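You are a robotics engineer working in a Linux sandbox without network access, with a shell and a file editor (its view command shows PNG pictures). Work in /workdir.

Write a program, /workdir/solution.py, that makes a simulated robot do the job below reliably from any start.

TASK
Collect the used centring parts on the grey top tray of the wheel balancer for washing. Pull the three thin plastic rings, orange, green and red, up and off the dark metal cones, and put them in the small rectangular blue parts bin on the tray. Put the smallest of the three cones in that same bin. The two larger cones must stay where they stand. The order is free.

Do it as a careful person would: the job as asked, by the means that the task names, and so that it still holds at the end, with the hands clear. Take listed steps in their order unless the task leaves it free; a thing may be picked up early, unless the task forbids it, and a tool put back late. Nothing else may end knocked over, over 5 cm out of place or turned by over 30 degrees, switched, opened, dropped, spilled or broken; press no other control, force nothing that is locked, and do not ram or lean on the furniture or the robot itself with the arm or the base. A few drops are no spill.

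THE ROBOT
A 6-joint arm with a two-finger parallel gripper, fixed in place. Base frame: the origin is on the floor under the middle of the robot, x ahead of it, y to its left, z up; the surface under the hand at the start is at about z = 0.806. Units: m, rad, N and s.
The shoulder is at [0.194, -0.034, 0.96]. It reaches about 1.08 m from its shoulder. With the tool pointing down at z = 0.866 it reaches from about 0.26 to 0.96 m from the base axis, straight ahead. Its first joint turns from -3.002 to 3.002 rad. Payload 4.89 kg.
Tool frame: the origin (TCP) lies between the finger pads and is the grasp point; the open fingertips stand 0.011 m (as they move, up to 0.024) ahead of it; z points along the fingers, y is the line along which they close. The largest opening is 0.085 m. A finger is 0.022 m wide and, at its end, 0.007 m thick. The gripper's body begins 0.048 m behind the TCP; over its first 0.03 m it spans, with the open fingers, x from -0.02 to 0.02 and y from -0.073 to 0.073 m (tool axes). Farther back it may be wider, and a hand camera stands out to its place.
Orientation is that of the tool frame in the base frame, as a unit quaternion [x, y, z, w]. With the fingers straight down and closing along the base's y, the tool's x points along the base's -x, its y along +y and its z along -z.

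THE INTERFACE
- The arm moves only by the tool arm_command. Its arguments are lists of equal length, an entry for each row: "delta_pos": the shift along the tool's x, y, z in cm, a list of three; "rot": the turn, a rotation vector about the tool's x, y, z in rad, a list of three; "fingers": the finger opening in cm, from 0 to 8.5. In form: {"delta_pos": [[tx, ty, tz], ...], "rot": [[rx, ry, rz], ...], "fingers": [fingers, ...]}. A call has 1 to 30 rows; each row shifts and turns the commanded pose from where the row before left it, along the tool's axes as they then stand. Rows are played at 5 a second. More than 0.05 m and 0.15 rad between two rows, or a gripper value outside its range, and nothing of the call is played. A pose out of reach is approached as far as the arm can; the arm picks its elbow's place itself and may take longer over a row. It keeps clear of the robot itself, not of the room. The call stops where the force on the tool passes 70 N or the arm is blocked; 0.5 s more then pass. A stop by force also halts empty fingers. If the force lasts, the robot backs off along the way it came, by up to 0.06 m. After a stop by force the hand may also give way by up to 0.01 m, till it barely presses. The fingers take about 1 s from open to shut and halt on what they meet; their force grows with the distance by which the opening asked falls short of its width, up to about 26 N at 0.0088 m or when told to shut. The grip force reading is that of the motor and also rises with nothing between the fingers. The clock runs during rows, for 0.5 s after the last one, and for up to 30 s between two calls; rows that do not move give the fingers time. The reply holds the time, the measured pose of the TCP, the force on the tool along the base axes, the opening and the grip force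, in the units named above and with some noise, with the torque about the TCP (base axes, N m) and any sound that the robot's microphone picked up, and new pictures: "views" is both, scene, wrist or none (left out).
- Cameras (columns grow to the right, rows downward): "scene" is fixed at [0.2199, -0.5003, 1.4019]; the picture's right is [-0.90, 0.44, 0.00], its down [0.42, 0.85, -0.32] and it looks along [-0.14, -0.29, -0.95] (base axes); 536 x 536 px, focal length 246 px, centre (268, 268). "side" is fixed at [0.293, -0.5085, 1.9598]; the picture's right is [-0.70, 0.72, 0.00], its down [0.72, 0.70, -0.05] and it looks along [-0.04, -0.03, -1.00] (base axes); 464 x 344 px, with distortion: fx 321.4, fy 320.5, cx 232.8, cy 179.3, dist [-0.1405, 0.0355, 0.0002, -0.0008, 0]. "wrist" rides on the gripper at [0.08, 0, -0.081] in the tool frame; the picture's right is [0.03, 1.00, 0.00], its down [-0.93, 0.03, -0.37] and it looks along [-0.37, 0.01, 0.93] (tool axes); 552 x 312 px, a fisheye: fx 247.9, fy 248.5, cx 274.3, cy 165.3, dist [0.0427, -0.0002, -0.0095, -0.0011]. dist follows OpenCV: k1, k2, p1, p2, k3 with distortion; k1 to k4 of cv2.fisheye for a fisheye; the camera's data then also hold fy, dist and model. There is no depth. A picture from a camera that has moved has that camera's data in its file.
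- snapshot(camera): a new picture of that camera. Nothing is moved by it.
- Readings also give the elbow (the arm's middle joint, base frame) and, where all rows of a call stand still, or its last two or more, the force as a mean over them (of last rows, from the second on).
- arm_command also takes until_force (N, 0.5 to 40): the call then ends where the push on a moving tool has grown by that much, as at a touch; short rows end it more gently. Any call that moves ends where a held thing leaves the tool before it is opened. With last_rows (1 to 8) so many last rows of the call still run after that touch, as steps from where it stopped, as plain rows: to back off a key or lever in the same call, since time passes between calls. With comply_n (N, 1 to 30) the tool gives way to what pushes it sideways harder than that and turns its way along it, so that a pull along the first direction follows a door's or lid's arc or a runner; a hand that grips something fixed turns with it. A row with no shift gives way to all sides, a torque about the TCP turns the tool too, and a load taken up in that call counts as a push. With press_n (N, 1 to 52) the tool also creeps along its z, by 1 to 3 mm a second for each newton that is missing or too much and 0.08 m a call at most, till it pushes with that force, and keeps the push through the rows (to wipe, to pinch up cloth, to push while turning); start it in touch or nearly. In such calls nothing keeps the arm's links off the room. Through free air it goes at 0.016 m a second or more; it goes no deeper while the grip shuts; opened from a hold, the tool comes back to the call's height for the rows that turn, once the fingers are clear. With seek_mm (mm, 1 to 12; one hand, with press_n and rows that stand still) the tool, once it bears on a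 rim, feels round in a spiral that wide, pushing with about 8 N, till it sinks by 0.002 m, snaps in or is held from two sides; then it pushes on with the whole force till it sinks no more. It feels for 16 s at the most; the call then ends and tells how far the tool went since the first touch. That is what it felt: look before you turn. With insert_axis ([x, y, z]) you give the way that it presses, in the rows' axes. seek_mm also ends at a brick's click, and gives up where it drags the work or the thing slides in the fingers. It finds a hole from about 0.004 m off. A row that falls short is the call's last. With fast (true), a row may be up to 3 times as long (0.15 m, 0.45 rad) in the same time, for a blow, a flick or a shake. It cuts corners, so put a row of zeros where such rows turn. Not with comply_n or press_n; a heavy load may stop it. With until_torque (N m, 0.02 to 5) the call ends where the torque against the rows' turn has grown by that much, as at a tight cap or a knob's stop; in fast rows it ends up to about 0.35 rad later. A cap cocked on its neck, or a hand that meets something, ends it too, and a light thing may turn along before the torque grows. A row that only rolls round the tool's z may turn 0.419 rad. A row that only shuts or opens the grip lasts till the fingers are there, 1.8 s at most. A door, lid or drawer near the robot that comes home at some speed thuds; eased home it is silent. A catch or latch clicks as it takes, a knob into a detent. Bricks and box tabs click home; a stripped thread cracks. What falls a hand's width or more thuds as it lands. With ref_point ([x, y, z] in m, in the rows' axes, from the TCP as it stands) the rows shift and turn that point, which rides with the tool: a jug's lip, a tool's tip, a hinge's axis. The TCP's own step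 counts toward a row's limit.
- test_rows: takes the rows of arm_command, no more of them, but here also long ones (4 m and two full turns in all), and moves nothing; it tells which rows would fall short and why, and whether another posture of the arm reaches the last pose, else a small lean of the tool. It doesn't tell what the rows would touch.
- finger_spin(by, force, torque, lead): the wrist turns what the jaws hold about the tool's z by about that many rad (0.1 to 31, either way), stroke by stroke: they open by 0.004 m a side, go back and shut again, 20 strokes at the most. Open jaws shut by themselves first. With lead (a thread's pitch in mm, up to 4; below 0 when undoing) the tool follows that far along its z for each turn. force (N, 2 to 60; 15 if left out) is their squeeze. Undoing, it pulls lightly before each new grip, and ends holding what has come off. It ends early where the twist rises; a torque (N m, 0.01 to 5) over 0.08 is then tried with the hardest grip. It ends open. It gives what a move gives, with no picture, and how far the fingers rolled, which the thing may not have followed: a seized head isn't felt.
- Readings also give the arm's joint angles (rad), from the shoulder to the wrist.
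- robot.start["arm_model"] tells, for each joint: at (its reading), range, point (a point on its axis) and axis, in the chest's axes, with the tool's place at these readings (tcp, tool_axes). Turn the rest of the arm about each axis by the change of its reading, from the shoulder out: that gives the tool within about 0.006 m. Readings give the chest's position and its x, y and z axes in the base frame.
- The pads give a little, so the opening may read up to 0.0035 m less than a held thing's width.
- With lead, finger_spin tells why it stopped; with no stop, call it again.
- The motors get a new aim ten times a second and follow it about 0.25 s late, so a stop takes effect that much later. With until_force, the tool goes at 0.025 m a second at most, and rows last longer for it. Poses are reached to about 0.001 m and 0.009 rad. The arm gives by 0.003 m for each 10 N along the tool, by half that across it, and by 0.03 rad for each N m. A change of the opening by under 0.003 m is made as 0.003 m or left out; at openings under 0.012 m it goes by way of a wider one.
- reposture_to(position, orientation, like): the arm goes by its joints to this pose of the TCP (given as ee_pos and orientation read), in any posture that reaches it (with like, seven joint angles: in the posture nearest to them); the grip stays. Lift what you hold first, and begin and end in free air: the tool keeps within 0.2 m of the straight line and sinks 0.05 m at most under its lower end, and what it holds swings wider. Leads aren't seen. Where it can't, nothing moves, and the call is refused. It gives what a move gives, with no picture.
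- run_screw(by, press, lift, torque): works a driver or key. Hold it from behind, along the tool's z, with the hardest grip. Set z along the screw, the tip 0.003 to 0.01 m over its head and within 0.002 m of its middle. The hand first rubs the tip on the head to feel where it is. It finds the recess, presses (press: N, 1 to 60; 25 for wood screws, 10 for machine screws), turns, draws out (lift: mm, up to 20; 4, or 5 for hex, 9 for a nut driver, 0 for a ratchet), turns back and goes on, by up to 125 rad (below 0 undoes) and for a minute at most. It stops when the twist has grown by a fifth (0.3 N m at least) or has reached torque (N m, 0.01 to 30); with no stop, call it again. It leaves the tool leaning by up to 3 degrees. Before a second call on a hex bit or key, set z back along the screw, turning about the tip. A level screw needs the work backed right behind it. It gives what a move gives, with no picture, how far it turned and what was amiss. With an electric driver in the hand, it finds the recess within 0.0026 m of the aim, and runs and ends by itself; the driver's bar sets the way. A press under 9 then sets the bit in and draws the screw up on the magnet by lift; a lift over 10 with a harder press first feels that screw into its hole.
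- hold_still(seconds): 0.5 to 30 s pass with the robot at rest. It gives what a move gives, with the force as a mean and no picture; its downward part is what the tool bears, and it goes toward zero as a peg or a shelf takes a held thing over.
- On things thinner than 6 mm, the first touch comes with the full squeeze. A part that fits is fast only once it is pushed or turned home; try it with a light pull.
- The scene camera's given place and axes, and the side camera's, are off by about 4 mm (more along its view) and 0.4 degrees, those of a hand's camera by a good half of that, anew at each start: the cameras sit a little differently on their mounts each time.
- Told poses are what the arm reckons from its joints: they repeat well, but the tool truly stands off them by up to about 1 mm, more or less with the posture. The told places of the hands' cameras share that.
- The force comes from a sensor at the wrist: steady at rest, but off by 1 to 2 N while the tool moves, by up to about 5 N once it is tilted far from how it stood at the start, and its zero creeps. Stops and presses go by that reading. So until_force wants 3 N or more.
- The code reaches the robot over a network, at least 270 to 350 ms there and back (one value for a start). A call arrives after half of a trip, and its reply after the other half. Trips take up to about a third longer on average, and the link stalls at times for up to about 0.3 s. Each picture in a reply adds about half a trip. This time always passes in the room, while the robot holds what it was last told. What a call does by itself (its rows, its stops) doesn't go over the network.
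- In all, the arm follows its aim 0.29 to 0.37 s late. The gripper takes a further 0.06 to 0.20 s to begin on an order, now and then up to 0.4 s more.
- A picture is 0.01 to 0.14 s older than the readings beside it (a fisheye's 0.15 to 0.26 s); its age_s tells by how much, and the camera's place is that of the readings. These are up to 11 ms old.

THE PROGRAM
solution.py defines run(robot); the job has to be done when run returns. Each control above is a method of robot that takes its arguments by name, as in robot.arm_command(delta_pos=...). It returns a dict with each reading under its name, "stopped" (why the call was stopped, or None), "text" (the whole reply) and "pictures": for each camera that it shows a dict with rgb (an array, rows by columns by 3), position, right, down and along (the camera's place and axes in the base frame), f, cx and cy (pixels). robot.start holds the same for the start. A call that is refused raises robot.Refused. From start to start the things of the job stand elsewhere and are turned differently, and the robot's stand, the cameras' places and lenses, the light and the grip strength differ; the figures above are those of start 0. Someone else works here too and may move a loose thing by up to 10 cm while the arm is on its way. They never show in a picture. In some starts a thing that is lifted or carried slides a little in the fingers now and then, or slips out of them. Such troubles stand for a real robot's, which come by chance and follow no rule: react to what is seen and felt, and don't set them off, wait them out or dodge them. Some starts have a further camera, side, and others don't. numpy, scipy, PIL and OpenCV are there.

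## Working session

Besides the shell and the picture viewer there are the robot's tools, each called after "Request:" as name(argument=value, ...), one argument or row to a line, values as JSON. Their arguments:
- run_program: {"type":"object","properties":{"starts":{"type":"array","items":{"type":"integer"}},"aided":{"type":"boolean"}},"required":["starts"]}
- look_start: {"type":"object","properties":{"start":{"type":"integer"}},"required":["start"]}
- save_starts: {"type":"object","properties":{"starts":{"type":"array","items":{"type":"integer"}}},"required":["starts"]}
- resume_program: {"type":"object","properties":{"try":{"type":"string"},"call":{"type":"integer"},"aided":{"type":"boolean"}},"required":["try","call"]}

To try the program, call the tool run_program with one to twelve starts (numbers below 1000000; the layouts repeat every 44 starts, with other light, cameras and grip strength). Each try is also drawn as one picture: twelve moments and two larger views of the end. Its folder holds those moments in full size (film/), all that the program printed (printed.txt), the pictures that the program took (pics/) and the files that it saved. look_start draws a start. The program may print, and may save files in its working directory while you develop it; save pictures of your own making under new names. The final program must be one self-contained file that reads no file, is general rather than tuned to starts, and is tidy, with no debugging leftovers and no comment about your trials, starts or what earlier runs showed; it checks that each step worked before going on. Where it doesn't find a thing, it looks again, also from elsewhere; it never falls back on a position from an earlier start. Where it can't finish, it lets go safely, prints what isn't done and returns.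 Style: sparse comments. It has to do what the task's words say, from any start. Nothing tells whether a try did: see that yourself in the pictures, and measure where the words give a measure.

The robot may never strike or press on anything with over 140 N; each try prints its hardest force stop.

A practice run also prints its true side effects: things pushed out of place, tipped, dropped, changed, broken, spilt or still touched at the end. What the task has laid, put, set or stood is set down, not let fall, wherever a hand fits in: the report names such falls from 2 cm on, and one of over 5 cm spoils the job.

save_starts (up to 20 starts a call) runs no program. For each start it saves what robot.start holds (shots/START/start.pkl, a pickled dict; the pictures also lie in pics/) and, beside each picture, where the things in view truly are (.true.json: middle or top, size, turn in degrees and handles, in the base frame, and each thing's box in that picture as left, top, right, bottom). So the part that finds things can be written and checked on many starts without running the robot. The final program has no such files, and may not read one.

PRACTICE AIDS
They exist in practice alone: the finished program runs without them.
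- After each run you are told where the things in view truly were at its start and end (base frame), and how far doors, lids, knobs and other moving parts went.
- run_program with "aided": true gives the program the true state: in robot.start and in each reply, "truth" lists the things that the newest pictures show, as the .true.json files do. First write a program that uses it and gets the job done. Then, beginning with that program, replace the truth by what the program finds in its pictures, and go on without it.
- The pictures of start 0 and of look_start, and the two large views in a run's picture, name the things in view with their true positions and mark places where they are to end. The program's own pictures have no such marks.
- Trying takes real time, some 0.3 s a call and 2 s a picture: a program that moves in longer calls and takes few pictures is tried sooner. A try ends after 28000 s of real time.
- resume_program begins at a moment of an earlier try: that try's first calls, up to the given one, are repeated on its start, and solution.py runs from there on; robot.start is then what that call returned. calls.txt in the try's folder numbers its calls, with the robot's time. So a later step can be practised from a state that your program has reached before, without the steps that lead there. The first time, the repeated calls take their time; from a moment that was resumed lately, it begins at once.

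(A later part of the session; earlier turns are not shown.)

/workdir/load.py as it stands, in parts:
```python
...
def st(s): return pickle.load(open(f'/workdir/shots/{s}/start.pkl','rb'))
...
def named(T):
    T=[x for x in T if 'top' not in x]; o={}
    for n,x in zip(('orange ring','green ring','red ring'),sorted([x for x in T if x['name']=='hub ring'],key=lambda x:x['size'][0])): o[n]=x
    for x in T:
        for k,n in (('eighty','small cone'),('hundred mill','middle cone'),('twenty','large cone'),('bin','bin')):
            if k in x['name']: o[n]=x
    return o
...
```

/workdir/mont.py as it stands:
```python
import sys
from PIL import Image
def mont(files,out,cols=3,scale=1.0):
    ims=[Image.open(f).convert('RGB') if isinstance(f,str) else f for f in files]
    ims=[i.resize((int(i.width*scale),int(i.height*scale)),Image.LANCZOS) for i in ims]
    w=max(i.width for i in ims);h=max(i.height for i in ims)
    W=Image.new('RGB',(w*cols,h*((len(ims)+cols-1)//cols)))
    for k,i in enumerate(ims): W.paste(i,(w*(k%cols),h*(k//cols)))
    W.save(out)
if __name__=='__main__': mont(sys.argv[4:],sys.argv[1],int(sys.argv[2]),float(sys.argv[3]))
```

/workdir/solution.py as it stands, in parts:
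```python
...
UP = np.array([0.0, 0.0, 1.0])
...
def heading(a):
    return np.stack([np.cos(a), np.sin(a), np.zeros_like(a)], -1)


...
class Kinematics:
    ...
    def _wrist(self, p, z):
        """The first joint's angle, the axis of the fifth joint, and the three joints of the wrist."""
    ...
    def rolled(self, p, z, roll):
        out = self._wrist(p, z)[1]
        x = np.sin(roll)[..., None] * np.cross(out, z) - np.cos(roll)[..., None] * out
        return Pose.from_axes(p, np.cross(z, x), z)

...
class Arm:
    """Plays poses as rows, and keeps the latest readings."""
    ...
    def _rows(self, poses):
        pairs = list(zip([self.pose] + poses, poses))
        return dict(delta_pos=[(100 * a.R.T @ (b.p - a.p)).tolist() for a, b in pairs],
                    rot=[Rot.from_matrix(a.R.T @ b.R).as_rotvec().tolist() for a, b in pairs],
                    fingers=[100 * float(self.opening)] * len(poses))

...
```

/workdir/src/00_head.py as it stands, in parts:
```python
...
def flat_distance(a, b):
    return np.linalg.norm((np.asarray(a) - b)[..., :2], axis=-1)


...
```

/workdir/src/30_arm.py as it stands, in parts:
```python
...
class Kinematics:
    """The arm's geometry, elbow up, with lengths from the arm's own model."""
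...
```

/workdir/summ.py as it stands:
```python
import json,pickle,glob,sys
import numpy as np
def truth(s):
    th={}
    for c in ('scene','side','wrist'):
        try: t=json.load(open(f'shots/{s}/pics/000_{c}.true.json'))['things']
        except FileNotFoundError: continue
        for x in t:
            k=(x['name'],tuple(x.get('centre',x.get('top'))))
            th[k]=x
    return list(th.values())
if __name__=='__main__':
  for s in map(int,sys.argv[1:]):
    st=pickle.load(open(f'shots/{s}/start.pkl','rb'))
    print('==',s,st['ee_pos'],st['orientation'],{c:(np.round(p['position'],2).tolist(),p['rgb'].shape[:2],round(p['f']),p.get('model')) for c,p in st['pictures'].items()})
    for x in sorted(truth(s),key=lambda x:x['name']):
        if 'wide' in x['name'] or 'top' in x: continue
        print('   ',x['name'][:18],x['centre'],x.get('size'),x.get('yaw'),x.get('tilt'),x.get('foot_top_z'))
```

```bash
cd /workdir && head -c 2500 runs/008_start13/printed.txt; echo; grep -n "test_rows" -B12 -A12 runs/008_start13/solution.py | tail -60; python3 - <<'E'
from load import *
print([s for s in range(60) if 'side' not in st(s)['pictures']])
m=st(13)['arm_model']
for k,v in m.items(): print(k, np.round(v,4).tolist() if not isinstance(v,str) else v)
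E
```

```text
 0.3:-1.97 0.5:-2.02 0.8:-2.25 span 0.8227 span 0.8216 0.81 -0.806 -0.808

871-def run(robot):
872-    import re
873-    a = Arm(robot); k = a.kin
874-    o = ''
875-    for sgn in (-1, 1):
876-        for r in (0.3, 0.5, 0.8):
877-            az0 = np.arctan2(*(a.pose.p - k.base)[[1, 0]]) - np.arcsin(k.offset / flat_distance(a.pose.p, k.base))
878-            if abs(sgn * 1.7 - az0) > 2.5: continue
879-            sw = np.hstack([np.linspace(np.clip(az0, -1.6, 1.6), sgn * 1.6, 5), sgn * np.linspace(1.7, 2.3, 25)])
880-            p = k.base * [1, 1, 0] + r * heading(sw + np.arcsin(k.offset / r)) + 0.86 * UP
881-            P = k.rolled(p, np.tile(-UP, (30, 1)), np.full(30, k.roll(a.pose)))
882-            try:
883:                t = robot.test_rows(**a._rows([P[i] for i in range(30)]))["text"]
884-            except robot.Refused as e:
885-                o += ' refused'; continue
886-            m = re.search(r'rows? (\d+)', t)
887-            o += f" {r}:{sw[int(m.group(1)) - 1]:.2f}" if m else f' {r}:ok{sgn}'
888-    for lean in (0, 0.5):
889-        az = np.clip(az0, -1, 1); rr = np.linspace(0.885, 0.93, 28) + 0.225 * lean
890-        p = k.base * [1, 1, 0] + np.hstack([0.6, 0.8, rr])[:, None] * heading(az) + 0.84 * UP
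891-        P = k.rolled(p, np.tile(-UP * np.cos(lean) + heading(az) * np.sin(lean), (30, 1)), np.full(30, k.roll(a.pose)))
892:        t = robot.test_rows(**a._rows([P[i] for i in range(30)]))["text"]
893-        m = re.search(r'rows? (\d+)', t)
894-        o += f" span {np.linalg.norm(k.wrist_points(P[int(m.group(1)) - 1])[0] - k.base):.4f}" if m else ' ok'
895-    print(o, round(k.span, 4), round(float(k.roll(a.pose)), 3), robot.start["joint angles"][6])
[]
at [-0.8104, -0.2204, 0.0, 1.8544, 1.6343, 1.576, -0.8079]
range [[-2.9671, 2.9671], [-1.6581, 1.9548], [0.0, 0.0], [0.0349, 2.8623], [-1.1519, 4.7648], [-2.9671, 2.9671], [-3.0543, 3.0543]]
point [[0.06, 0.0, 0.0], [0.16, 0.0951, 0.0], [0.16, 0.0951, 0.0], [0.001, 0.0722, 0.4147], [0.2706, -0.2113, 0.39], [0.3627, -0.1238, 0.39], [0.4312, -0.1966, 0.29]]
axis [[0.0, 0.0, 1.0], [0.7246, 0.6892, 0.0], [0.0, 0.0, 0.0], [0.7246, 0.6892, 0.0], [-0.7246, -0.6892, 0.0], [-0.6892, 0.7246, -0.0004], [-0.0036, -0.0039, -1.0]]Traceback (most recent call last):
  File "<stdin>", line 4, in <module>
    return _wrapfunc(a, 'round', decimals=decimals, out=out)
    return _wrapit(obj, method, *args, **kwds)
    result = getattr(arr, method)(*args, **kwds)
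numpy._core._exceptions._UFuncOutputCastingError: Cannot cast ufunc 'multiply' output from dtype('float64') to dtype('bool') with casting rule 'same_kind'
```

```bash
cd /workdir && ls runs/011_start13/film && python3 -c "
from PIL import Image
import glob
fs=sorted(glob.glob('runs/011_start13/film/*'))
print([(f,Image.open(f).size) for f in fs[-3:]])"
```

```text
00_0s.png
01_7s.png
02_17s.png
03_26s.png
04_32s.png
05_37s.png
06_49s.png
07_55s.png
08_63s.png
09_69s.png
10_74s.png
11_77s.png
[('runs/011_start13/film/09_69s.png', (640, 400)), ('runs/011_start13/film/10_74s.png', (640, 400)), ('runs/011_start13/film/11_77s.png', (640, 400))]
```

View /workdir/runs/011_start13/film.png

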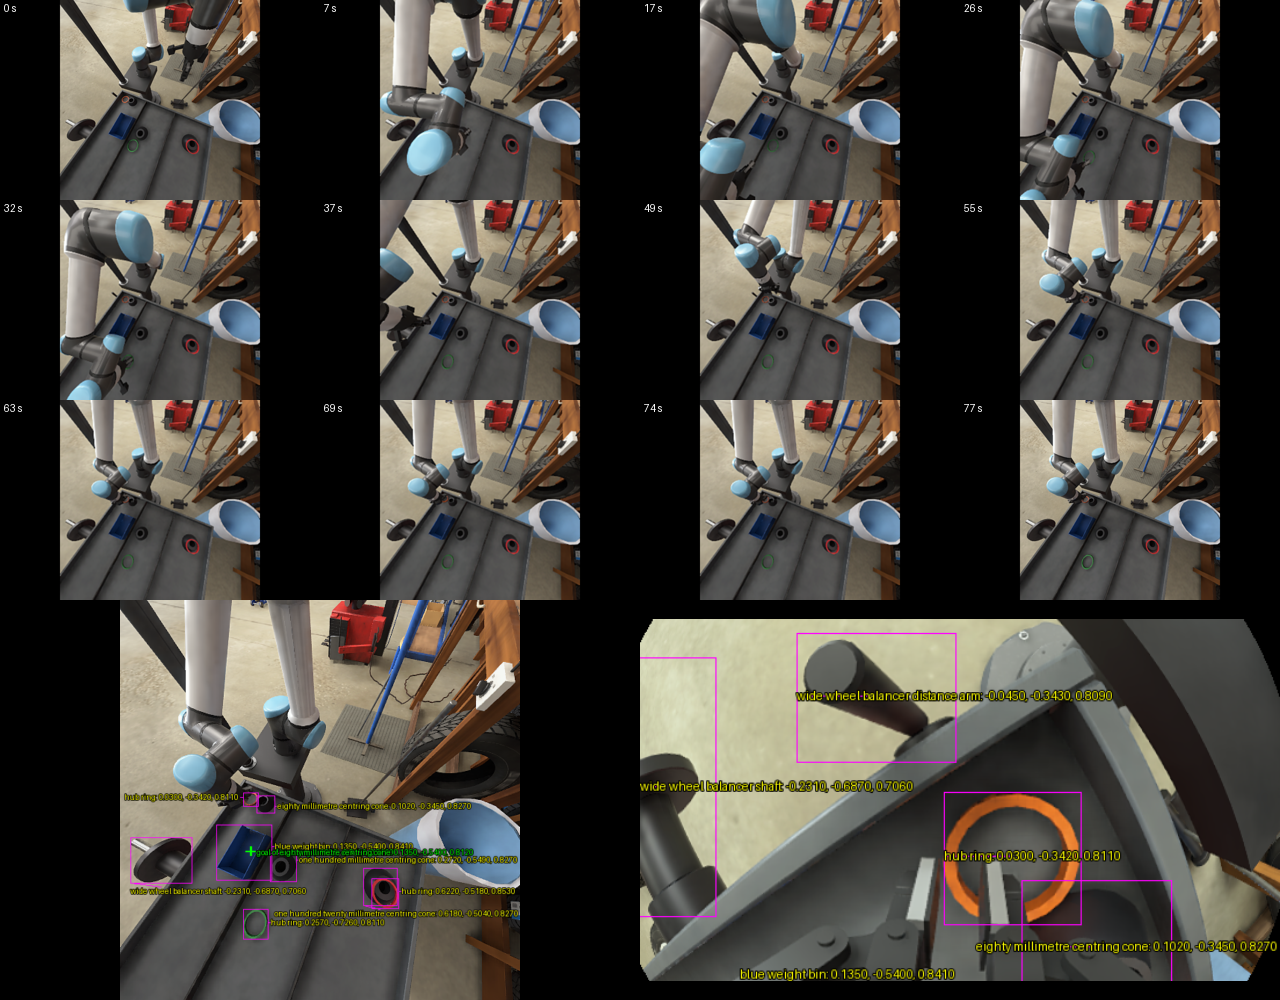

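```bash
cd /workdir && python3 - <<'E'
from load import *
m=st(13)['arm_model']
for k,v in m.items(): print(k, v if k not in('point','axis','range','at') else '')
L=pickle.load(open('runs/011_start13/log.pkl','rb'))
for r in L:
    if 'ee_pos' in r: print(r['n'], r['ee_pos'], r['joint angles'], r['elbow'])
E
```

```text
at 
range 
point 
axis 
slides [False, False, False, False, False, False, False]
tcp [0.4307, -0.1972, 0.148]
tool_axes [[-1.0, 0.0025, 0.0036], [0.0025, 1.0, -0.0039], [-0.0036, -0.0039, -1.0]]
0 [0.4307, -0.1973, 1.108] [-0.81, -0.22, 0.0, 1.855, 1.634, 1.576, -0.808] [0.0011, 0.072, 1.3751]
1 [0.3165, -0.562, 0.9433] [-1.363, 0.363, 0.0, 1.66, 2.021, 1.567, -0.843] [0.0981, -0.146, 1.3569]
2 [0.2247, -0.7034, 0.9439] [-1.527, 0.595, 0.0, 1.302, 1.899, 1.571, -1.0] [0.0769, -0.2378, 1.312]
3 [0.2117, -0.7263, 0.958] [-1.48, 0.663, 0.0, 1.162, 1.808, 1.775, 2.08] [0.0911, -0.26, 1.2951]
4 [0.2122, -0.727, 0.9586] [-1.48, 0.665, 0.0, 1.155, 1.801, 1.775, 2.183] [0.091, -0.2609, 1.294]
5 [0.3031, -0.573, 0.9612] [-1.326, 0.44, 0.0, 1.475, 1.772, 1.726, 2.351] [0.1109, -0.1739, 1.3439]
6 [0.252, -0.7233, 0.8682] [-1.492, 0.726, 0.0, 1.285, 2.009, 1.566, 2.354] [0.0888, -0.281, 1.2778]
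7 [0.2529, -0.7234, 0.8297] [-1.489, 0.77, 0.0, 1.316, 2.086, 1.574, 2.358] [0.091, -0.2941, 1.2652]
8 [0.2529, -0.7235, 0.8297] [-1.489, 0.77, 0.0, 1.316, 2.086, 1.574, 2.358] [0.091, -0.2941, 1.2652]
9 [0.2529, -0.7235, 0.8688] [-1.489, 0.726, 0.0, 1.285, 2.009, 1.574, 2.349] [0.0903, -0.2811, 1.2779]
10 [0.1164, -0.5486, 1.0138] [-1.716, 0.152, 0.0, 1.742, 1.888, 1.566, 2.475] [0.0581, -0.0639, 1.3803]
11 [0.1282, -0.4414, 1.0134] [-1.721, -0.106, 0.0, 2.007, 1.902, 1.574, 1.419] [0.0739, 0.0428, 1.3829]
12 [0.0674, -0.4383, 0.9391] [-1.866, -0.042, 0.0, 2.159, 2.119, 1.569, 0.754] [0.0721, 0.015, 1.385]
13 [0.1331, -0.3105, 0.939] [-1.775, -0.396, 0.0, 2.419, 2.026, 1.567, -0.728] [0.1, 0.1592, 1.352]
14 [0.0357, -0.3743, 0.9196] [-1.833, -0.079, 0.0, 2.25, 2.079, 1.824, -1.107] [0.0751, 0.0302, 1.3839]
15 [0.0357, -0.3755, 0.8918] [-1.833, -0.024, 0.0, 2.288, 2.169, 1.824, -1.107] [0.0691, 0.0081, 1.385]
16 [0.0231, -0.3664, 0.8335] [-1.878, 0.087, 0.0, 2.388, 2.395, 1.815, -1.154] [0.056, -0.0369, 1.3831]
17 [0.0231, -0.3663, 0.8335] [-1.878, 0.087, 0.0, 2.388, 2.395, 1.815, -1.154] [0.056, -0.0369, 1.3831]
18 [0.0224, -0.3673, 0.8498] [-1.878, 0.047, 0.0, 2.368, 2.335, 1.815, -1.154] [0.0611, -0.021, 1.3852]
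19 [0.0224, -0.3673, 0.8497] [-1.878, 0.047, 0.0, 2.368, 2.335, 1.815, -1.154] [0.0611, -0.021, 1.3852]
20 [0.0224, -0.3673, 0.8497] [-1.878, 0.047, 0.0, 2.368, 2.335, 1.815, -1.154] [0.0611, -0.021, 1.3852]
21 [0.0224, -0.3673, 0.8497] [-1.878, 0.047, 0.0, 2.368, 2.335, 1.815, -1.154] [0.0611, -0.021, 1.3852]
22 [0.0224, -0.3671, 0.8356] [-1.878, 0.082, 0.0, 2.384, 2.386, 1.815, -1.154] [0.056, -0.0359, 1.384]
23 [0.0224, -0.3671, 0.8357] [-1.878, 0.082, 0.0, 2.384, 2.386, 1.815, -1.154] [0.056, -0.0359, 1.384]
24 [0.0226, -0.3672, 0.8559] [-1.878, 0.031, 0.0, 2.361, 2.313, 1.815, -1.154] [0.0631, -0.015, 1.3851]
25 [0.0226, -0.3671, 0.8557] [-1.878, 0.031, 0.0, 2.361, 2.313, 1.815, -1.154] [0.0631, -0.015, 1.3851]
```

```bash
cd /workdir && cat > dev/probe.py <<'E'


def run(robot):
    import re, pickle
    a = Arm(robot); k = a.kin
    out = []; shown = 0
    for sgn in (-1,):
      for lean_side in (0, -0.3, 0.3):
        for zz in (0.83, 0.9, 1.0, 1.1):
            o = f'side {lean_side} z {zz}:'
            for r in (0.25, 0.3, 0.35, 0.4, 0.45, 0.5, 0.6, 0.7):
                az0 = k._wrist(a.pose.p, a.pose.R[:, 2])[0]
                sw = np.hstack([np.linspace(np.clip(az0, -1.5, 1.5), sgn * 1.6, 3), sgn * np.linspace(1.7, 2.22, 27)])
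                side = heading(sw + np.pi / 2)
                z = -UP * np.cos(lean_side) + side * np.sin(lean_side)
                p = k.base * [1, 1, 0] + r * heading(sw) + k.offset * side + (zz + k.hand) * UP + k.hand * z
                P = k.rolled(p, z, np.full(30, 0.0))
                try:
                    t = robot.test_rows(**a._rows([P[i] for i in range(30)]))
                except robot.Refused as e:
                    o += ' refused'; continue
                if shown < 2: print({k_: v for k_, v in t.items()}); shown += 1
                m = re.search(r'rows? (\d+)', t['text'])
                o += f" {r}:{sw[int(m.group(1)) - 1]:.2f}" if m else f' {r}:ok'
            print(o)
E
cat src/*.py dev/probe.py > solution.py
```

```text
(no output)
```

Request:
run_program(
  starts=[13],
  aided=true,
)

```text
start 13: the program ran to its end; ended at 35 s after 96 calls; force stops 0; side effects: none; picture: runs/012_start13/film.png
truly, at the start (base frame, m): hub ring middle [0.249, -0.634, 0.811], turned 47.0 degrees; blue weight bin top [0.135, -0.54, 0.809], turned 177.0 degrees; hub ring middle [0.622, -0.518, 0.853], turned -13.0 degrees; hub ring middle [0.031, -0.341, 0.811], turned 118.0 degrees; blue weight bin middle [0.135, -0.54, 0.841], turned 177.0 degrees; eighty millimetre centring cone middle [0.102, -0.345, 0.827], turned -95.0 degrees; one hundred millimetre centring cone middle [0.272, -0.549, 0.827], turned -7.0 degrees; one hundred twenty millimetre centring cone middle [0.618, -0.504, 0.827], turned -105.0 degrees
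truly, at the end (base frame, m): hub ring middle [0.249, -0.634, 0.811], turned 47.0 degrees; blue weight bin top [0.135, -0.54, 0.809], turned 177.0 degrees; hub ring middle [0.622, -0.518, 0.853], turned -13.0 degrees; hub ring middle [0.031, -0.341, 0.811], turned 118.0 degrees; blue weight bin middle [0.135, -0.54, 0.841], turned 177.0 degrees; eighty millimetre centring cone middle [0.102, -0.345, 0.827], turned -95.0 degrees; one hundred millimetre centring cone middle [0.272, -0.549, 0.827], turned -7.0 degrees; one hundred twenty millimetre centring cone middle [0.618, -0.504, 0.827], turned -105.0 degrees
es the last pose from here; it does with the tool turned by [0.314, 0.419, 0.0] rad about the base axes)", 'truth': [{'name': 'hub ring', 'centre': [0.249, -0.634, 0.811], 'size': [0.067, 0.07, 0.01], 'yaw': 47.0, 'tilt': 0, 'foot_top_z': [0.806, 0.816]}, {'name': 'blue weight bin', 'top': [0.135, -0.54, 0.809], 'size': [0.085, 0.132], 'yaw': 177.0}, {'name': 'hub ring', 'centre': [0.622, -0.518, 0.853], 'size': [0.072, 0.076, 0.01], 'yaw': -13.0, 'tilt': 0, 'foot_top_z': [0.848, 0.859]}, {'name': 'hub ring', 'centre': [0.031, -0.341, 0.811], 'size': [0.056, 0.059, 0.01], 'yaw': 118.0, 'tilt': 180, 'foot_top_z': [0.806, 0.816]}, {'name': 'blue weight bin', 'centre': [0.135, -0.54, 0.841], 'size': [0.099, 0.151, 0.071], 'yaw': 177.0, 'tilt': 0, 'foot_top_z': [0.806, 0.877]}, {'name': 'eighty millimetre centring cone', 'centre': [0.102, -0.345, 0.827], 'size': [0.076, 0.072, 0.042], 'yaw': -95.0, 'tilt': 0, 'foot_top_z': [0.806, 0.848]}, {'name': 'one hundred millimetre centring cone', 'centre': [0.272, -0.549, 0.827], 'size': [0.094, 0.09, 0.042], 'yaw': -7.0, 'tilt': 0, 'foot_top_z': [0.806, 0.848]}, {'name': 'one hundred twenty millimetre centring cone', 'centre':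 [0.618, -0.504, 0.827], 'size': [0.113, 0.108, 0.042], 'yaw': -105.0, 'tilt': 0, 'foot_top_z': [0.806, 0.848]}], 'pictures': {}}
side 0 z 0.83: 0.25:-2.04 0.3:-1.92 0.35:-1.86 0.4:-1.94 0.45:-2.02 0.5:-1.92 0.6:-1.96 0.7:-2.04
side 0 z 0.9: 0.25:-2.04 0.3:-1.92 0.35:-1.86 0.4:-1.92 0.45:-2.02 0.5:-2.02 0.6:-1.92 0.7:-2.00
side 0 z 1.0: 0.25:-2.02 0.3:-1.92 0.35:-1.88 0.4:-1.90 0.45:-2.02 0.5:-2.02 0.6:-1.92 0.7:-1.96
side 0 z 1.1: 0.25:-2.02 0.3:-1.92 0.35:-1.88 0.4:-1.90 0.45:-2.02 0.5:-2.02 0.6:-1.94 0.7:-1.96
side -0.3 z 0.83: 0.25:-2.04 0.3:-1.92 0.35:-1.86 0.4:-1.94 0.45:-2.02 0.5:-1.92 0.6:-1.96 0.7:-2.04
side -0.3 z 0.9: 0.25:-2.04 0.3:-1.92 0.35:-1.86 0.4:-1.92 0.45:-2.02 0.5:-2.02 0.6:-1.92 0.7:-2.00
side -0.3 z 1.0: 0.25:-2.02 0.3:-1.92 0.35:-1.88 0.4:-1.90 0.45:-2.02 0.5:-2.02 0.6:-1.92 0.7:-1.96
side -0.3 z 1.1: 0.25:-2.02 0.3:-1.92 0.35:-1.88 0.4:-1.90 0.45:-2.02 0.5:-2.02 0.6:-1.94 0.7:-1.96
side 0.3 z 0.83: 0.25:-2.04 0.3:-1.92 0.35:-1.86 0.4:-1.94 0.45:-2.02 0.5:-1.92 0.6:-1.96 0.7:-2.04
side 0.3 z 0.9: 0.25:-2.02 0.3:-1.92 0.35:-1.86 0.4:-1.92 0.45:-2.02 0.5:-2.02 0.6:-1.92 0.7:-2.00
side 0.3 z 1.0: 0.25:-2.02 0.3:-1.92 0.35:-1.86 0.4:-1.90 0.45:-2.02 0.5:-2.02 0.6:-1.92 0.7:-1.96
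side 0.3 z 1.1: 0.25:-2.02 0.3:-1.92 0.35:-1.88 0.4:-1.88 0.45:-2.02 0.5:-2.02 0.6:-1.94 0.7:-1.96
```

```bash
cd /workdir && head -c 900 runs/012_start13/printed.txt; echo; python3 - <<'E'
from load import *
rows=[]
for s in range(60):
    S=st(s); k=Kinematics(S); T=named(truth(s))
    for n,x in T.items():
        if 'cone' in n and 'small' not in n: continue
        p=np.array(x['centre']); sw=k._wrist(p,-UP)[0]; r=np.sqrt(flat_distance(p,k.base)**2-k.offset**2)
        if abs(sw)>1.68: rows.append((round(float(sw),2),round(float(r),2),s,n,x['tilt'],np.round(S['pictures']['scene']['position'],2).tolist()))
for r in sorted(rows): print(r)
E
```

```text
{'stopped': None, 'text': "would fall short: row 21, 22, 23, 24, 25, 26, 27, 28, 29, 30 (row 21: the arm would meet the robot's body; short by 0.004 m and 0.017 rad; no clear posture reaches the last pose from here; it does with the tool turned by [-0.157, -0.209, 0.0] rad about the base axes)", 'would fall short': "row 21, 22, 23, 24, 25, 26, 27, 28, 29, 30 (row 21: the arm would meet the robot's body; short by 0.004 m and 0.017 rad; no clear posture reaches the last pose from here; it does with the tool turned by [-0.157, -0.209, 0.0] rad about the base axes)", 'truth': [{'name': 'hub ring', 'centre': [0.249, -0.634, 0.811], 'size': [0.067, 0.07, 0.01], 'yaw': 47.0, 'tilt': 0, 'foot_top_z': [0.806, 0.816]}, {'name': 'blue weight bin', 'top': [0.135, -0.54, 0.809], 'size': [0.085, 0.132], 'yaw': 177.0}, {'name': 'hub ring', 'centre': [0.622, -0.518, 0.853], 'size': [0.072, 0.076, 0.01],
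(-2.08, 0.3, 57, 'orange ring', 180, [0.4, -0.65, 1.4])
(-2.06, 0.31, 13, 'orange ring', 180, [0.4, -0.5, 1.4])
(-1.91, 0.41, 34, 'orange ring', 180, [0.4, -0.5, 1.56])
(-1.88, 0.3, 31, 'orange ring', 112, [0.4, -0.65, 1.56])
(-1.87, 0.62, 49, 'orange ring', 180, [0.4, 0.65, 1.56])
(-1.85, 0.32, 13, 'small cone', 0, [0.4, -0.5, 1.4])
(-1.85, 0.32, 32, 'orange ring', 180, [0.4, -0.65, 1.41])
(-1.85, 0.32, 57, 'small cone', 0, [0.4, -0.65, 1.4])
(-1.85, 0.44, 10, 'orange ring', 180, [0.05, -0.65, 1.56])
(-1.85, 0.5, 28, 'orange ring', 180, [0.05, -0.65, 1.41])
(-1.84, 0.44, 54, 'orange ring', 180, [0.05, -0.65, 1.4])
(-1.84, 0.52, 10, 'small cone', 0, [0.05, -0.65, 1.56])
(-1.84, 0.52, 54, 'small cone', 0, [0.05, -0.65, 1.4])
(-1.83, 0.61, 5, 'orange ring', 0, [0.4, -0.65, 1.56])
(-1.79, 0.6, 28, 'small cone', 0, [0.05, -0.65, 1.41])
(-1.79, 0.67, 5, 'small cone', 0, [0.4, -0.65, 1.56])
(-1.79, 0.67, 49, 'small cone', 0, [0.4, 0.65, 1.56])
(-1.76, 0.41, 55, 'orange ring', 180, [0.4, -0.65, 1.56])
(-1.76, 0.92, 5, 'bin', 0, [0.4, -0.65, 1.56])
(-1.76, 0.92, 49, 'bin', 0, [0.4, 0.65, 1.56])
(-1.74, 0.66, 33, 'bin', 0, [0.05, -0.5, 1.41])
(-1.74, 0.68, 37, 'orange ring', 180, [0.4, -0.65, 1.56])
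(-1.73, 0.46, 0, 'small cone', 0, [0.22, -0.5, 1.4])
(-1.73, 0.46, 44, 'small cone', 0, [0.05, -0.5, 1.4])
(-1.73, 0.84, 42, 'orange ring', 0, [0.22, 0.65, 1.4])
(-1.72, 0.84, 42, 'small cone', 0, [0.22, 0.65, 1.4])
(-1.71, 0.37, 31, 'small cone', 0, [0.4, -0.65, 1.56])
(-1.71, 0.39, 11, 'orange ring', 90, [0.05, -0.65, 1.56])
(-1.71, 0.39, 20, 'small cone', 0, [0.4, -0.5, 1.56])
(-1.71, 0.51, 24, 'small cone', 0, [0.4, -0.5, 1.4])
(-1.71, 0.54, 39, 'small cone', 0, [0.4, -0.65, 1.56])
(-1.71, 0.58, 9, 'orange ring', 70, [0.4, -0.5, 1.41])
(-1.71, 1.02, 42, 'bin', 0, [0.22, 0.65, 1.4])
(-1.7, 0.43, 48, 'orange ring', 180, [0.22, -0.5, 1.57])
(-1.7, 0.56, 43, 'orange ring', 0, [0.4, 0.65, 1.56])
(-1.7, 0.6, 30, 'small cone', 0, [0.4, -0.65, 1.57])
(-1.7, 0.84, 35, 'bin', 0, [0.05, -0.5, 1.41])
(-1.7, 0.89, 30, 'bin', 0, [0.4, -0.65, 1.57])
(-1.7, 0.92, 34, 'bin', 0, [0.4, -0.5, 1.56])
(-1.69, 0.45, 4, 'orange ring', 180, [0.22, -0.65, 1.57])
(-1.69, 0.6, 30, 'orange ring', 0, [0.4, -0.65, 1.57])
(-1.68, 0.41, 34, 'small cone', 0, [0.4, -0.5, 1.56])
(-1.68, 0.53, 13, 'bin', 0, [0.4, -0.5, 1.4])
(-1.68, 0.53, 57, 'bin', 0, [0.4, -0.65, 1.4])
(-1.68, 0.56, 43, 'small cone', 0, [0.4, 0.65, 1.56])
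(-1.68, 0.66, 18, 'bin', 0, [0.4, -0.5, 1.57])
```

```bash
cd /workdir && cat > dev/probe.py <<'E'


def run(robot):
    import re
    a = Arm(robot); k = a.kin
    az0 = k._wrist(a.pose.p, a.pose.R[:, 2])[0]
    def test(sw, r, zz):
        side = heading(sw + np.pi / 2)
        z = np.tile(-UP, (30, 1))
        p = k.base * [1, 1, 0] + r * heading(sw) + k.offset * side + zz * UP
        P = k.rolled(p, z, np.full(30, 0.0))
        try: t = robot.test_rows(**a._rows([P[i] for i in range(30)]))
        except robot.Refused as e: return 'ref'
        m = re.search(r'rows? (\d+)', t['text'])
        if not m: open('oktext.txt', 'w').write(str({k_: v for k_, v in t.items() if k_ != 'truth'}))
        return f"{sw[int(m.group(1)) - 1]:.2f}" if m else 'ok'
    o = ''
    for zz in (0.85, 1.05):
        o += f'\nz {zz}:'
        for r in (0.27, 0.31, 0.35, 0.39, 0.43, 0.47, 0.51, 0.55, 0.6, 0.7):
            o += ' ' + test(np.hstack([np.linspace(np.clip(az0, -1.5, 1.5), -1.5, 3), -np.linspace(1.6, 2.12, 27)]), r, zz)
    for zz in (0.95, 1.12):
        o += f'\nsweep z {zz}:'
        for r in (0.25, 0.35, 0.45, 0.55, 0.65, 0.75):
            s0 = np.clip(az0, -1.5, 0.9)
            o += ' ' + test(np.linspace(s0, -1.75, 30), r, zz) + '/' + test(np.linspace(s0, 1.0, 30), r, zz)
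    open('probe.txt', 'w').write(str(np.round(robot.start['pictures']['scene']['position'], 2)) + o + '\n')
E
cat src/*.py dev/probe.py > solution.py
```

```text
(no output)
```

Request:
run_program(
  starts=[0,2,32,18,42],
  aided=true,
)

```text
start 0: the program ran to its end; ended at 15 s after 44 calls; force stops 0; side effects: none; picture: runs/013_start0/film.png
truly, at the start (base frame, m): hub ring middle [0.407, -0.564, 0.853], turned 13.0 degrees; blue weight bin top [0.209, -0.936, 0.809], turned 0.0 degrees; hub ring middle [0.63, -0.669, 0.853], turned -130.0 degrees; hub ring middle [0.2, -0.491, 0.811], turned 58.0 degrees; blue weight bin middle [0.209, -0.936, 0.841], turned 0.0 degrees; eighty millimetre centring cone middle [0.12, -0.478, 0.827], turned 4.0 degrees; one hundred millimetre centring cone middle [0.412, -0.561, 0.827], turned -94.0 degrees; one hundred twenty millimetre centring cone middle [0.619, -0.663, 0.827], turned 140.0 degrees; wide wheel balancer distance arm middle [0.018, -0.373, 0.809], slid to -0.0 (shut 0.0, open 0.18); wide wheel balancer shaft middle [-0.098, -0.747, 0.706], turned to -0.0 degrees (shut 0.0, open 360.0)
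truly, at the end (base frame, m): hub ring middle [0.407, -0.564, 0.853], turned 13.0 degrees; blue weight bin top [0.209, -0.936, 0.809], turned 0.0 degrees; hub ring middle [0.63, -0.669, 0.853], turned -130.0 degrees; hub ring middle [0.2, -0.491, 0.811], turned 58.0 degrees; blue weight bin middle [0.209, -0.936, 0.841], turned 0.0 degrees; eighty millimetre centring cone middle [0.12, -0.478, 0.827], turned 4.0 degrees; one hundred millimetre centring cone middle [0.412, -0.561, 0.827], turned -94.0 degrees; one hundred twenty millimetre centring cone middle [0.619, -0.663, 0.827], turned 140.0 degrees; wide wheel balancer distance arm middle [0.018, -0.373, 0.809], slid to -0.0 (shut 0.0, open 0.18); wide wheel balancer shaft middle [-0.098, -0.747, 0.706], turned to -0.0 degrees (shut 0.0, open 360.0)
truly, parts that move: wide wheel balancer distance arm slides from 0 (shut) to 180 (open) mm: -0 at the start, -0 to -0 on the way, -0 at the end; wide wheel balancer shaft turns from 0 (shut) to 360 (open) degrees: -0 at the start, -0 to -0 on the way, -0 at the end

start 2: the program ran to its end; ended at 15 s after 44 calls; force stops 0; side effects: none; picture: runs/013_start2/film.png
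truly, at the start (base frame, m): hub ring middle [0.389, -0.796, 0.844], turned 80.0 degrees; blue weight bin top [0.189, -0.923, 0.815], turned -8.0 degrees; hub ring middle [0.72, -0.502, 0.845], turned -36.0 degrees; hub ring middle [0.229, -0.532, 0.818], turned 60.0 degrees; blue weight bin middle [0.189, -0.923, 0.848], turned -8.0 degrees; eighty millimetre centring cone middle [0.271, -0.604, 0.833], turned -105.0 degrees; one hundred millimetre centring cone middle [0.394, -0.761, 0.833], turned -25.0 degrees; one hundred twenty millimetre centring cone middle [0.754, -0.526, 0.833], turned -98.0 degrees
truly, at the end (base frame, m): hub ring middle [0.389, -0.796, 0.844], turned 80.0 degrees; blue weight bin top [0.189, -0.923, 0.815], turned -8.0 degrees; hub ring middle [0.72, -0.502, 0.845], turned -36.0 degrees; hub ring middle [0.229, -0.532, 0.818], turned 60.0 degrees; blue weight bin middle [0.189, -0.923, 0.848], turned -8.0 degrees; eighty millimetre centring cone middle [0.271, -0.604, 0.833], turned -105.0 degrees; one hundred millimetre centring cone middle [0.394, -0.761, 0.833], turned -25.0 degrees; one hundred twenty millimetre centring cone middle [0.754, -0.526, 0.833], turned -98.0 degrees

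start 32: the program ran to its end; ended at 15 s after 44 calls; force stops 0; side effects: none; picture: runs/013_start32/film.png
truly, at the start (base frame, m): hub ring middle [0.509, -0.63, 0.864], turned 130.0 degrees; blue weight bin top [0.23, -0.773, 0.82], turned -92.0 degrees; hub ring middle [0.66, -0.415, 0.864], turned 149.0 degrees; hub ring middle [0.102, -0.342, 0.822], turned 3.0 degrees; blue weight bin middle [0.23, -0.773, 0.852], turned -92.0 degrees; eighty millimetre centring cone middle [0.166, -0.329, 0.838], turned 99.0 degrees; one hundred millimetre centring cone middle [0.507, -0.628, 0.838], turned 26.0 degrees; one hundred twenty millimetre centring cone middle [0.664, -0.426, 0.838], turned 52.0 degrees; wide wheel balancer distance arm middle [0.046, -0.316, 0.82], slid to -0.0 (shut 0.0, open 0.18)
truly, at the end (base frame, m): hub ring middle [0.509, -0.63, 0.864], turned 130.0 degrees; blue weight bin top [0.23, -0.773, 0.82], turned -92.0 degrees; hub ring middle [0.66, -0.415, 0.864], turned 149.0 degrees; hub ring middle [0.102, -0.342, 0.822], turned 3.0 degrees; blue weight bin middle [0.23, -0.773, 0.852], turned -92.0 degrees; eighty millimetre centring cone middle [0.166, -0.329, 0.838], turned 99.0 degrees; one hundred millimetre centring cone middle [0.507, -0.628, 0.838], turned 26.0 degrees; one hundred twenty millimetre centring cone middle [0.664, -0.426, 0.838], turned 52.0 degrees; wide wheel balancer distance arm middle [0.046, -0.316, 0.82], slid to -0.0 (shut 0.0, open 0.18)
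truly, parts that move: wide wheel balancer distance arm slides from 0 (shut) to 180 (open) mm: -0 at the start, -0 to -0 on the way, -0 at the end

start 18: the program ran to its end; ended at 17 s after 44 calls; force stops 0; side effects: none; picture: runs/013_start18/film.png
truly, at the start (base frame, m): hub ring middle [0.557, -0.658, 0.859], turned -143.0 degrees; blue weight bin top [0.12, -0.671, 0.813], turned -29.0 degrees; hub ring middle [0.637, -0.417, 0.859], turned 30.0 degrees; hub ring middle [0.207, -0.41, 0.859], turned 117.0 degrees; blue weight bin middle [0.12, -0.671, 0.847], turned -29.0 degrees; eighty millimetre centring cone middle [0.216, -0.417, 0.832], turned 36.0 degrees; one hundred millimetre centring cone middle [0.56, -0.645, 0.832], turned 123.0 degrees; one hundred twenty millimetre centring cone middle [0.628, -0.423, 0.832], turned -44.0 degrees; wide wheel balancer distance arm middle [0.011, -0.365, 0.813], slid to -0.0 (shut 0.0, open 0.18)
truly, at the end (base frame, m): hub ring middle [0.557, -0.658, 0.859], turned -143.0 degrees; blue weight bin top [0.12, -0.671, 0.813], turned -29.0 degrees; hub ring middle [0.637, -0.417, 0.859], turned 30.0 degrees; hub ring middle [0.207, -0.41, 0.859], turned 117.0 degrees; blue weight bin middle [0.12, -0.671, 0.847], turned -29.0 degrees; eighty millimetre centring cone middle [0.216, -0.417, 0.832], turned 36.0 degrees; one hundred millimetre centring cone middle [0.56, -0.645, 0.832], turned 123.0 degrees; one hundred twenty millimetre centring cone middle [0.628, -0.423, 0.832], turned -44.0 degrees; wide wheel balancer distance arm middle [0.011, -0.365, 0.813], slid to -0.0 (shut 0.0, open 0.18)
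truly, parts that move: wide wheel balancer distance arm slides from 0 (shut) to 180 (open) mm: -0 at the start, -0 to -0 on the way, -0 at the end

start 42: the program ran to its end; ended at 15 s after 44 calls; force stops 0; side effects: none; picture: runs/013_start42/film.png
truly, at the start (base frame, m): hub ring middle [0.286, -0.668, 0.85], turned 155.0 degrees; blue weight bin top [0.049, -1.028, 0.805], turned -138.0 degrees; hub ring middle [0.602, -0.607, 0.85], turned -92.0 degrees; hub ring middle [0.06, -0.848, 0.85], turned -101.0 degrees; blue weight bin middle [0.049, -1.028, 0.838], turned -138.0 degrees; eighty millimetre centring cone middle [0.066, -0.846, 0.824], turned 178.0 degrees; one hundred millimetre centring cone middle [0.291, -0.684, 0.824], turned 76.0 degrees; one hundred twenty millimetre centring cone middle [0.593, -0.602, 0.824], turned -175.0 degrees
truly, at the end (base frame, m): hub ring middle [0.286, -0.668, 0.85], turned 155.0 degrees; blue weight bin top [0.049, -1.028, 0.805], turned -138.0 degrees; hub ring middle [0.602, -0.607, 0.85], turned -92.0 degrees; hub ring middle [0.06, -0.848, 0.85], turned -101.0 degrees; blue weight bin middle [0.049, -1.028, 0.838], turned -138.0 degrees; eighty millimetre centring cone middle [0.066, -0.846, 0.824], turned 178.0 degrees; one hundred millimetre centring cone middle [0.291, -0.684, 0.824], turned 76.0 degrees; one hundred twenty millimetre centring cone middle [0.593, -0.602, 0.824], turned -175.0 degrees
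```

```bash
cd /workdir && cat runs/013_*/probe.txt; cat runs/013_start0/oktext.txt
```

```text
[ 0.22 -0.5   1.4 ]
z 0.85: -1.96 -1.90 -1.86 -1.92 -2.02 -2.02 -1.94 -1.92 -1.94 -2.02
z 1.05: -1.96 -1.92 -1.88 -1.88 -1.96 -2.02 -2.02 -2.02 -1.92 -1.96
sweep z 0.95: ok/0.57 ok/ok ok/ok ok/ok ok/ok ok/ok
sweep z 1.12: ok/0.57 ok/0.74 ok/ok ok/ok ok/ok ok/ok
[ 0.4  -0.5   1.57]
z 0.85: -1.96 -1.90 -1.86 -1.92 -2.02 -2.02 -1.94 -1.90 -1.94 -2.02
z 1.05: -1.96 -1.92 -1.88 -1.88 -1.96 -2.02 -2.02 -2.02 -1.92 -1.96
sweep z 0.95: ok/0.57 ok/ok ok/ok ok/ok ok/ok ok/ok
sweep z 1.12: ok/0.57 ok/0.74 ok/ok ok/ok ok/ok ok/ok
[ 0.05 -0.5   1.41]
z 0.85: -1.96 -1.90 -1.86 -1.92 -2.02 -2.02 -1.94 -1.90 -1.94 -2.02
z 1.05: -1.96 -1.92 -1.88 -1.88 -1.96 -2.02 -2.02 -2.02 -1.92 -1.96
sweep z 0.95: ok/0.53 ok/ok ok/ok ok/ok ok/ok ok/ok
sweep z 1.12: ok/0.53 ok/0.73 ok/ok ok/ok ok/ok ok/ok
[ 0.4  -0.65  1.41]
z 0.85: -1.96 -1.90 -1.86 -1.92 -2.02 -2.02 -1.94 -1.90 -1.94 -2.02
z 1.05: -1.96 -1.92 -1.88 -1.88 -1.96 -2.02 -2.02 -2.02 -1.92 -1.96
sweep z 0.95: ok/0.57 ok/ok ok/ok ok/ok ok/ok ok/ok
sweep z 1.12: ok/0.57 ok/0.74 ok/ok ok/ok ok/ok ok/ok
[0.22 0.65 1.4 ]
z 0.85: -1.96 -1.90 -1.86 -1.92 -2.02 -2.02 -1.94 -1.92 -1.94 -2.02
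z 1.05: -1.96 -1.92 -1.88 -1.88 -1.96 -2.02 -2.02 -2.02 -1.92 -1.96
sweep z 0.95: ok/0.57 ok/ok ok/ok ok/ok ok/ok ok/ok
sweep z 1.12: ok/0.52 ok/0.71 ok/ok ok/ok ok/ok ok/ok
{'stopped': None, 'text': 'every row is in reach', 'every row is in reach': '', 'pictures': {}}
```

```bash
cd /workdir && python3 - <<'E'
from load import *
rows=[]
for s in range(60):
    S=st(s); k=Kinematics(S); T=named(truth(s))
    for n,x in T.items():
        p=np.array(x['centre']); sw=k._wrist(p,-UP)[0]; r=np.sqrt(flat_distance(p,k.base)**2-k.offset**2)
        if sw>0.0: rows.append((round(float(sw),2),round(float(r),2),s,n))
print(sorted(rows)[::-1])
B=np.array([named(truth(s))['bin']['size'] for s in range(60) if 'bin' in named(truth(s))])
print((B/B[:,1:2]).mean(0),(B/B[:,1:2]).std(0),B.min(0),B.max(0))
E
cat t_bin.py
```

```text
[(0.93, 0.87, 25, 'large cone'), (0.91, 0.78, 25, 'red ring'), (0.75, 0.63, 25, 'middle cone'), (0.61, 0.64, 25, 'green ring'), (0.56, 0.92, 56, 'red ring'), (0.56, 0.92, 12, 'red ring'), (0.56, 0.9, 56, 'large cone'), (0.56, 0.9, 12, 'large cone'), (0.43, 0.5, 12, 'green ring'), (0.39, 0.86, 58, 'large cone'), (0.39, 0.86, 14, 'large cone'), (0.38, 0.84, 58, 'red ring'), (0.38, 0.84, 14, 'red ring'), (0.33, 0.59, 25, 'orange ring'), (0.3, 0.4, 56, 'green ring'), (0.29, 0.79, 59, 'red ring'), (0.29, 0.78, 15, 'red ring'), (0.28, 0.78, 59, 'large cone'), (0.28, 0.78, 15, 'large cone'), (0.23, 0.78, 14, 'green ring'), (0.22, 0.75, 25, 'bin'), (0.19, 0.49, 25, 'small cone'), (0.18, 0.7, 6, 'green ring'), (0.17, 0.85, 58, 'middle cone'), (0.17, 0.85, 14, 'middle cone'), (0.17, 0.69, 50, 'green ring'), (0.17, 0.49, 56, 'middle cone'), (0.17, 0.49, 12, 'middle cone'), (0.16, 0.77, 58, 'green ring'), (0.05, 0.61, 50, 'middle cone'), (0.05, 0.61, 6, 'middle cone'), (0.03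, 0.86, 50, 'bin'), (0.03, 0.86, 6, 'bin')]
[0.6556 1.     0.4683] [0.0024 0.     0.0022] [0.097 0.148 0.069] [0.105 0.16  0.075]
from load import *
by,V,tray,mount=runlog('runs/009_start0')
c=np.array([0.209,-0.936,0.806])
vs=[V(n) for n,r in by.items() if n and 'wrist' in (r.get('pictures') or {})]
vs=[v for v in vs if v.sees(Bin(c,0).faces()).mean()>0.7 and v.range_to(c)<0.5]
print([v.n for v in vs])
S=[BinSight(v,HUES['bin'],c) for v in vs]; W=[np.maximum(s.evidence,0).sum() for s in S]
def build(q):
    b=Bin(c+[q[0],q[1],0],q[2],0.937); b.FOOT=q[3:5]; b.MOUTH=q[5:7]; b.HEIGHT=q[7]; b.LOW_END=q[8]; return b
sc=lambda q: np.mean([s.match(build(q))/w for s,w in zip(S,W)])
q=np.array([0,0,0,*Bin.FOOT,*Bin.MOUTH,Bin.HEIGHT,Bin.LOW_END]); print(sc(q))
for k in range(3):
    q,val=climb(sc,q,[.001,.001,.01]+[.002]*6,600); print(q,val)
print(np.array([s.match(build(q))/w for s,w in zip(S,W)]))
ims=[]
for v,s in list(zip(vs,S))[:12]:
    im=cv2.resize(gam(v.rgb,0.8),None,fx=2,fy=2)
    for px in v.outline(build(q).faces()): cv2.polylines(im,[(2*px+0.5).astype(np.int32)],True,(255,255,0),1)
    x,y=(2*v.project(c+0.04*UP)).astype(int); im=np.pad(im,((300,300),(300,300),(0,0)))[y+130:y+470,x+70:x+530]
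    ims.append(Image.fromarray(im))
mont(ims,'pics/m.png',4,0.9)
```

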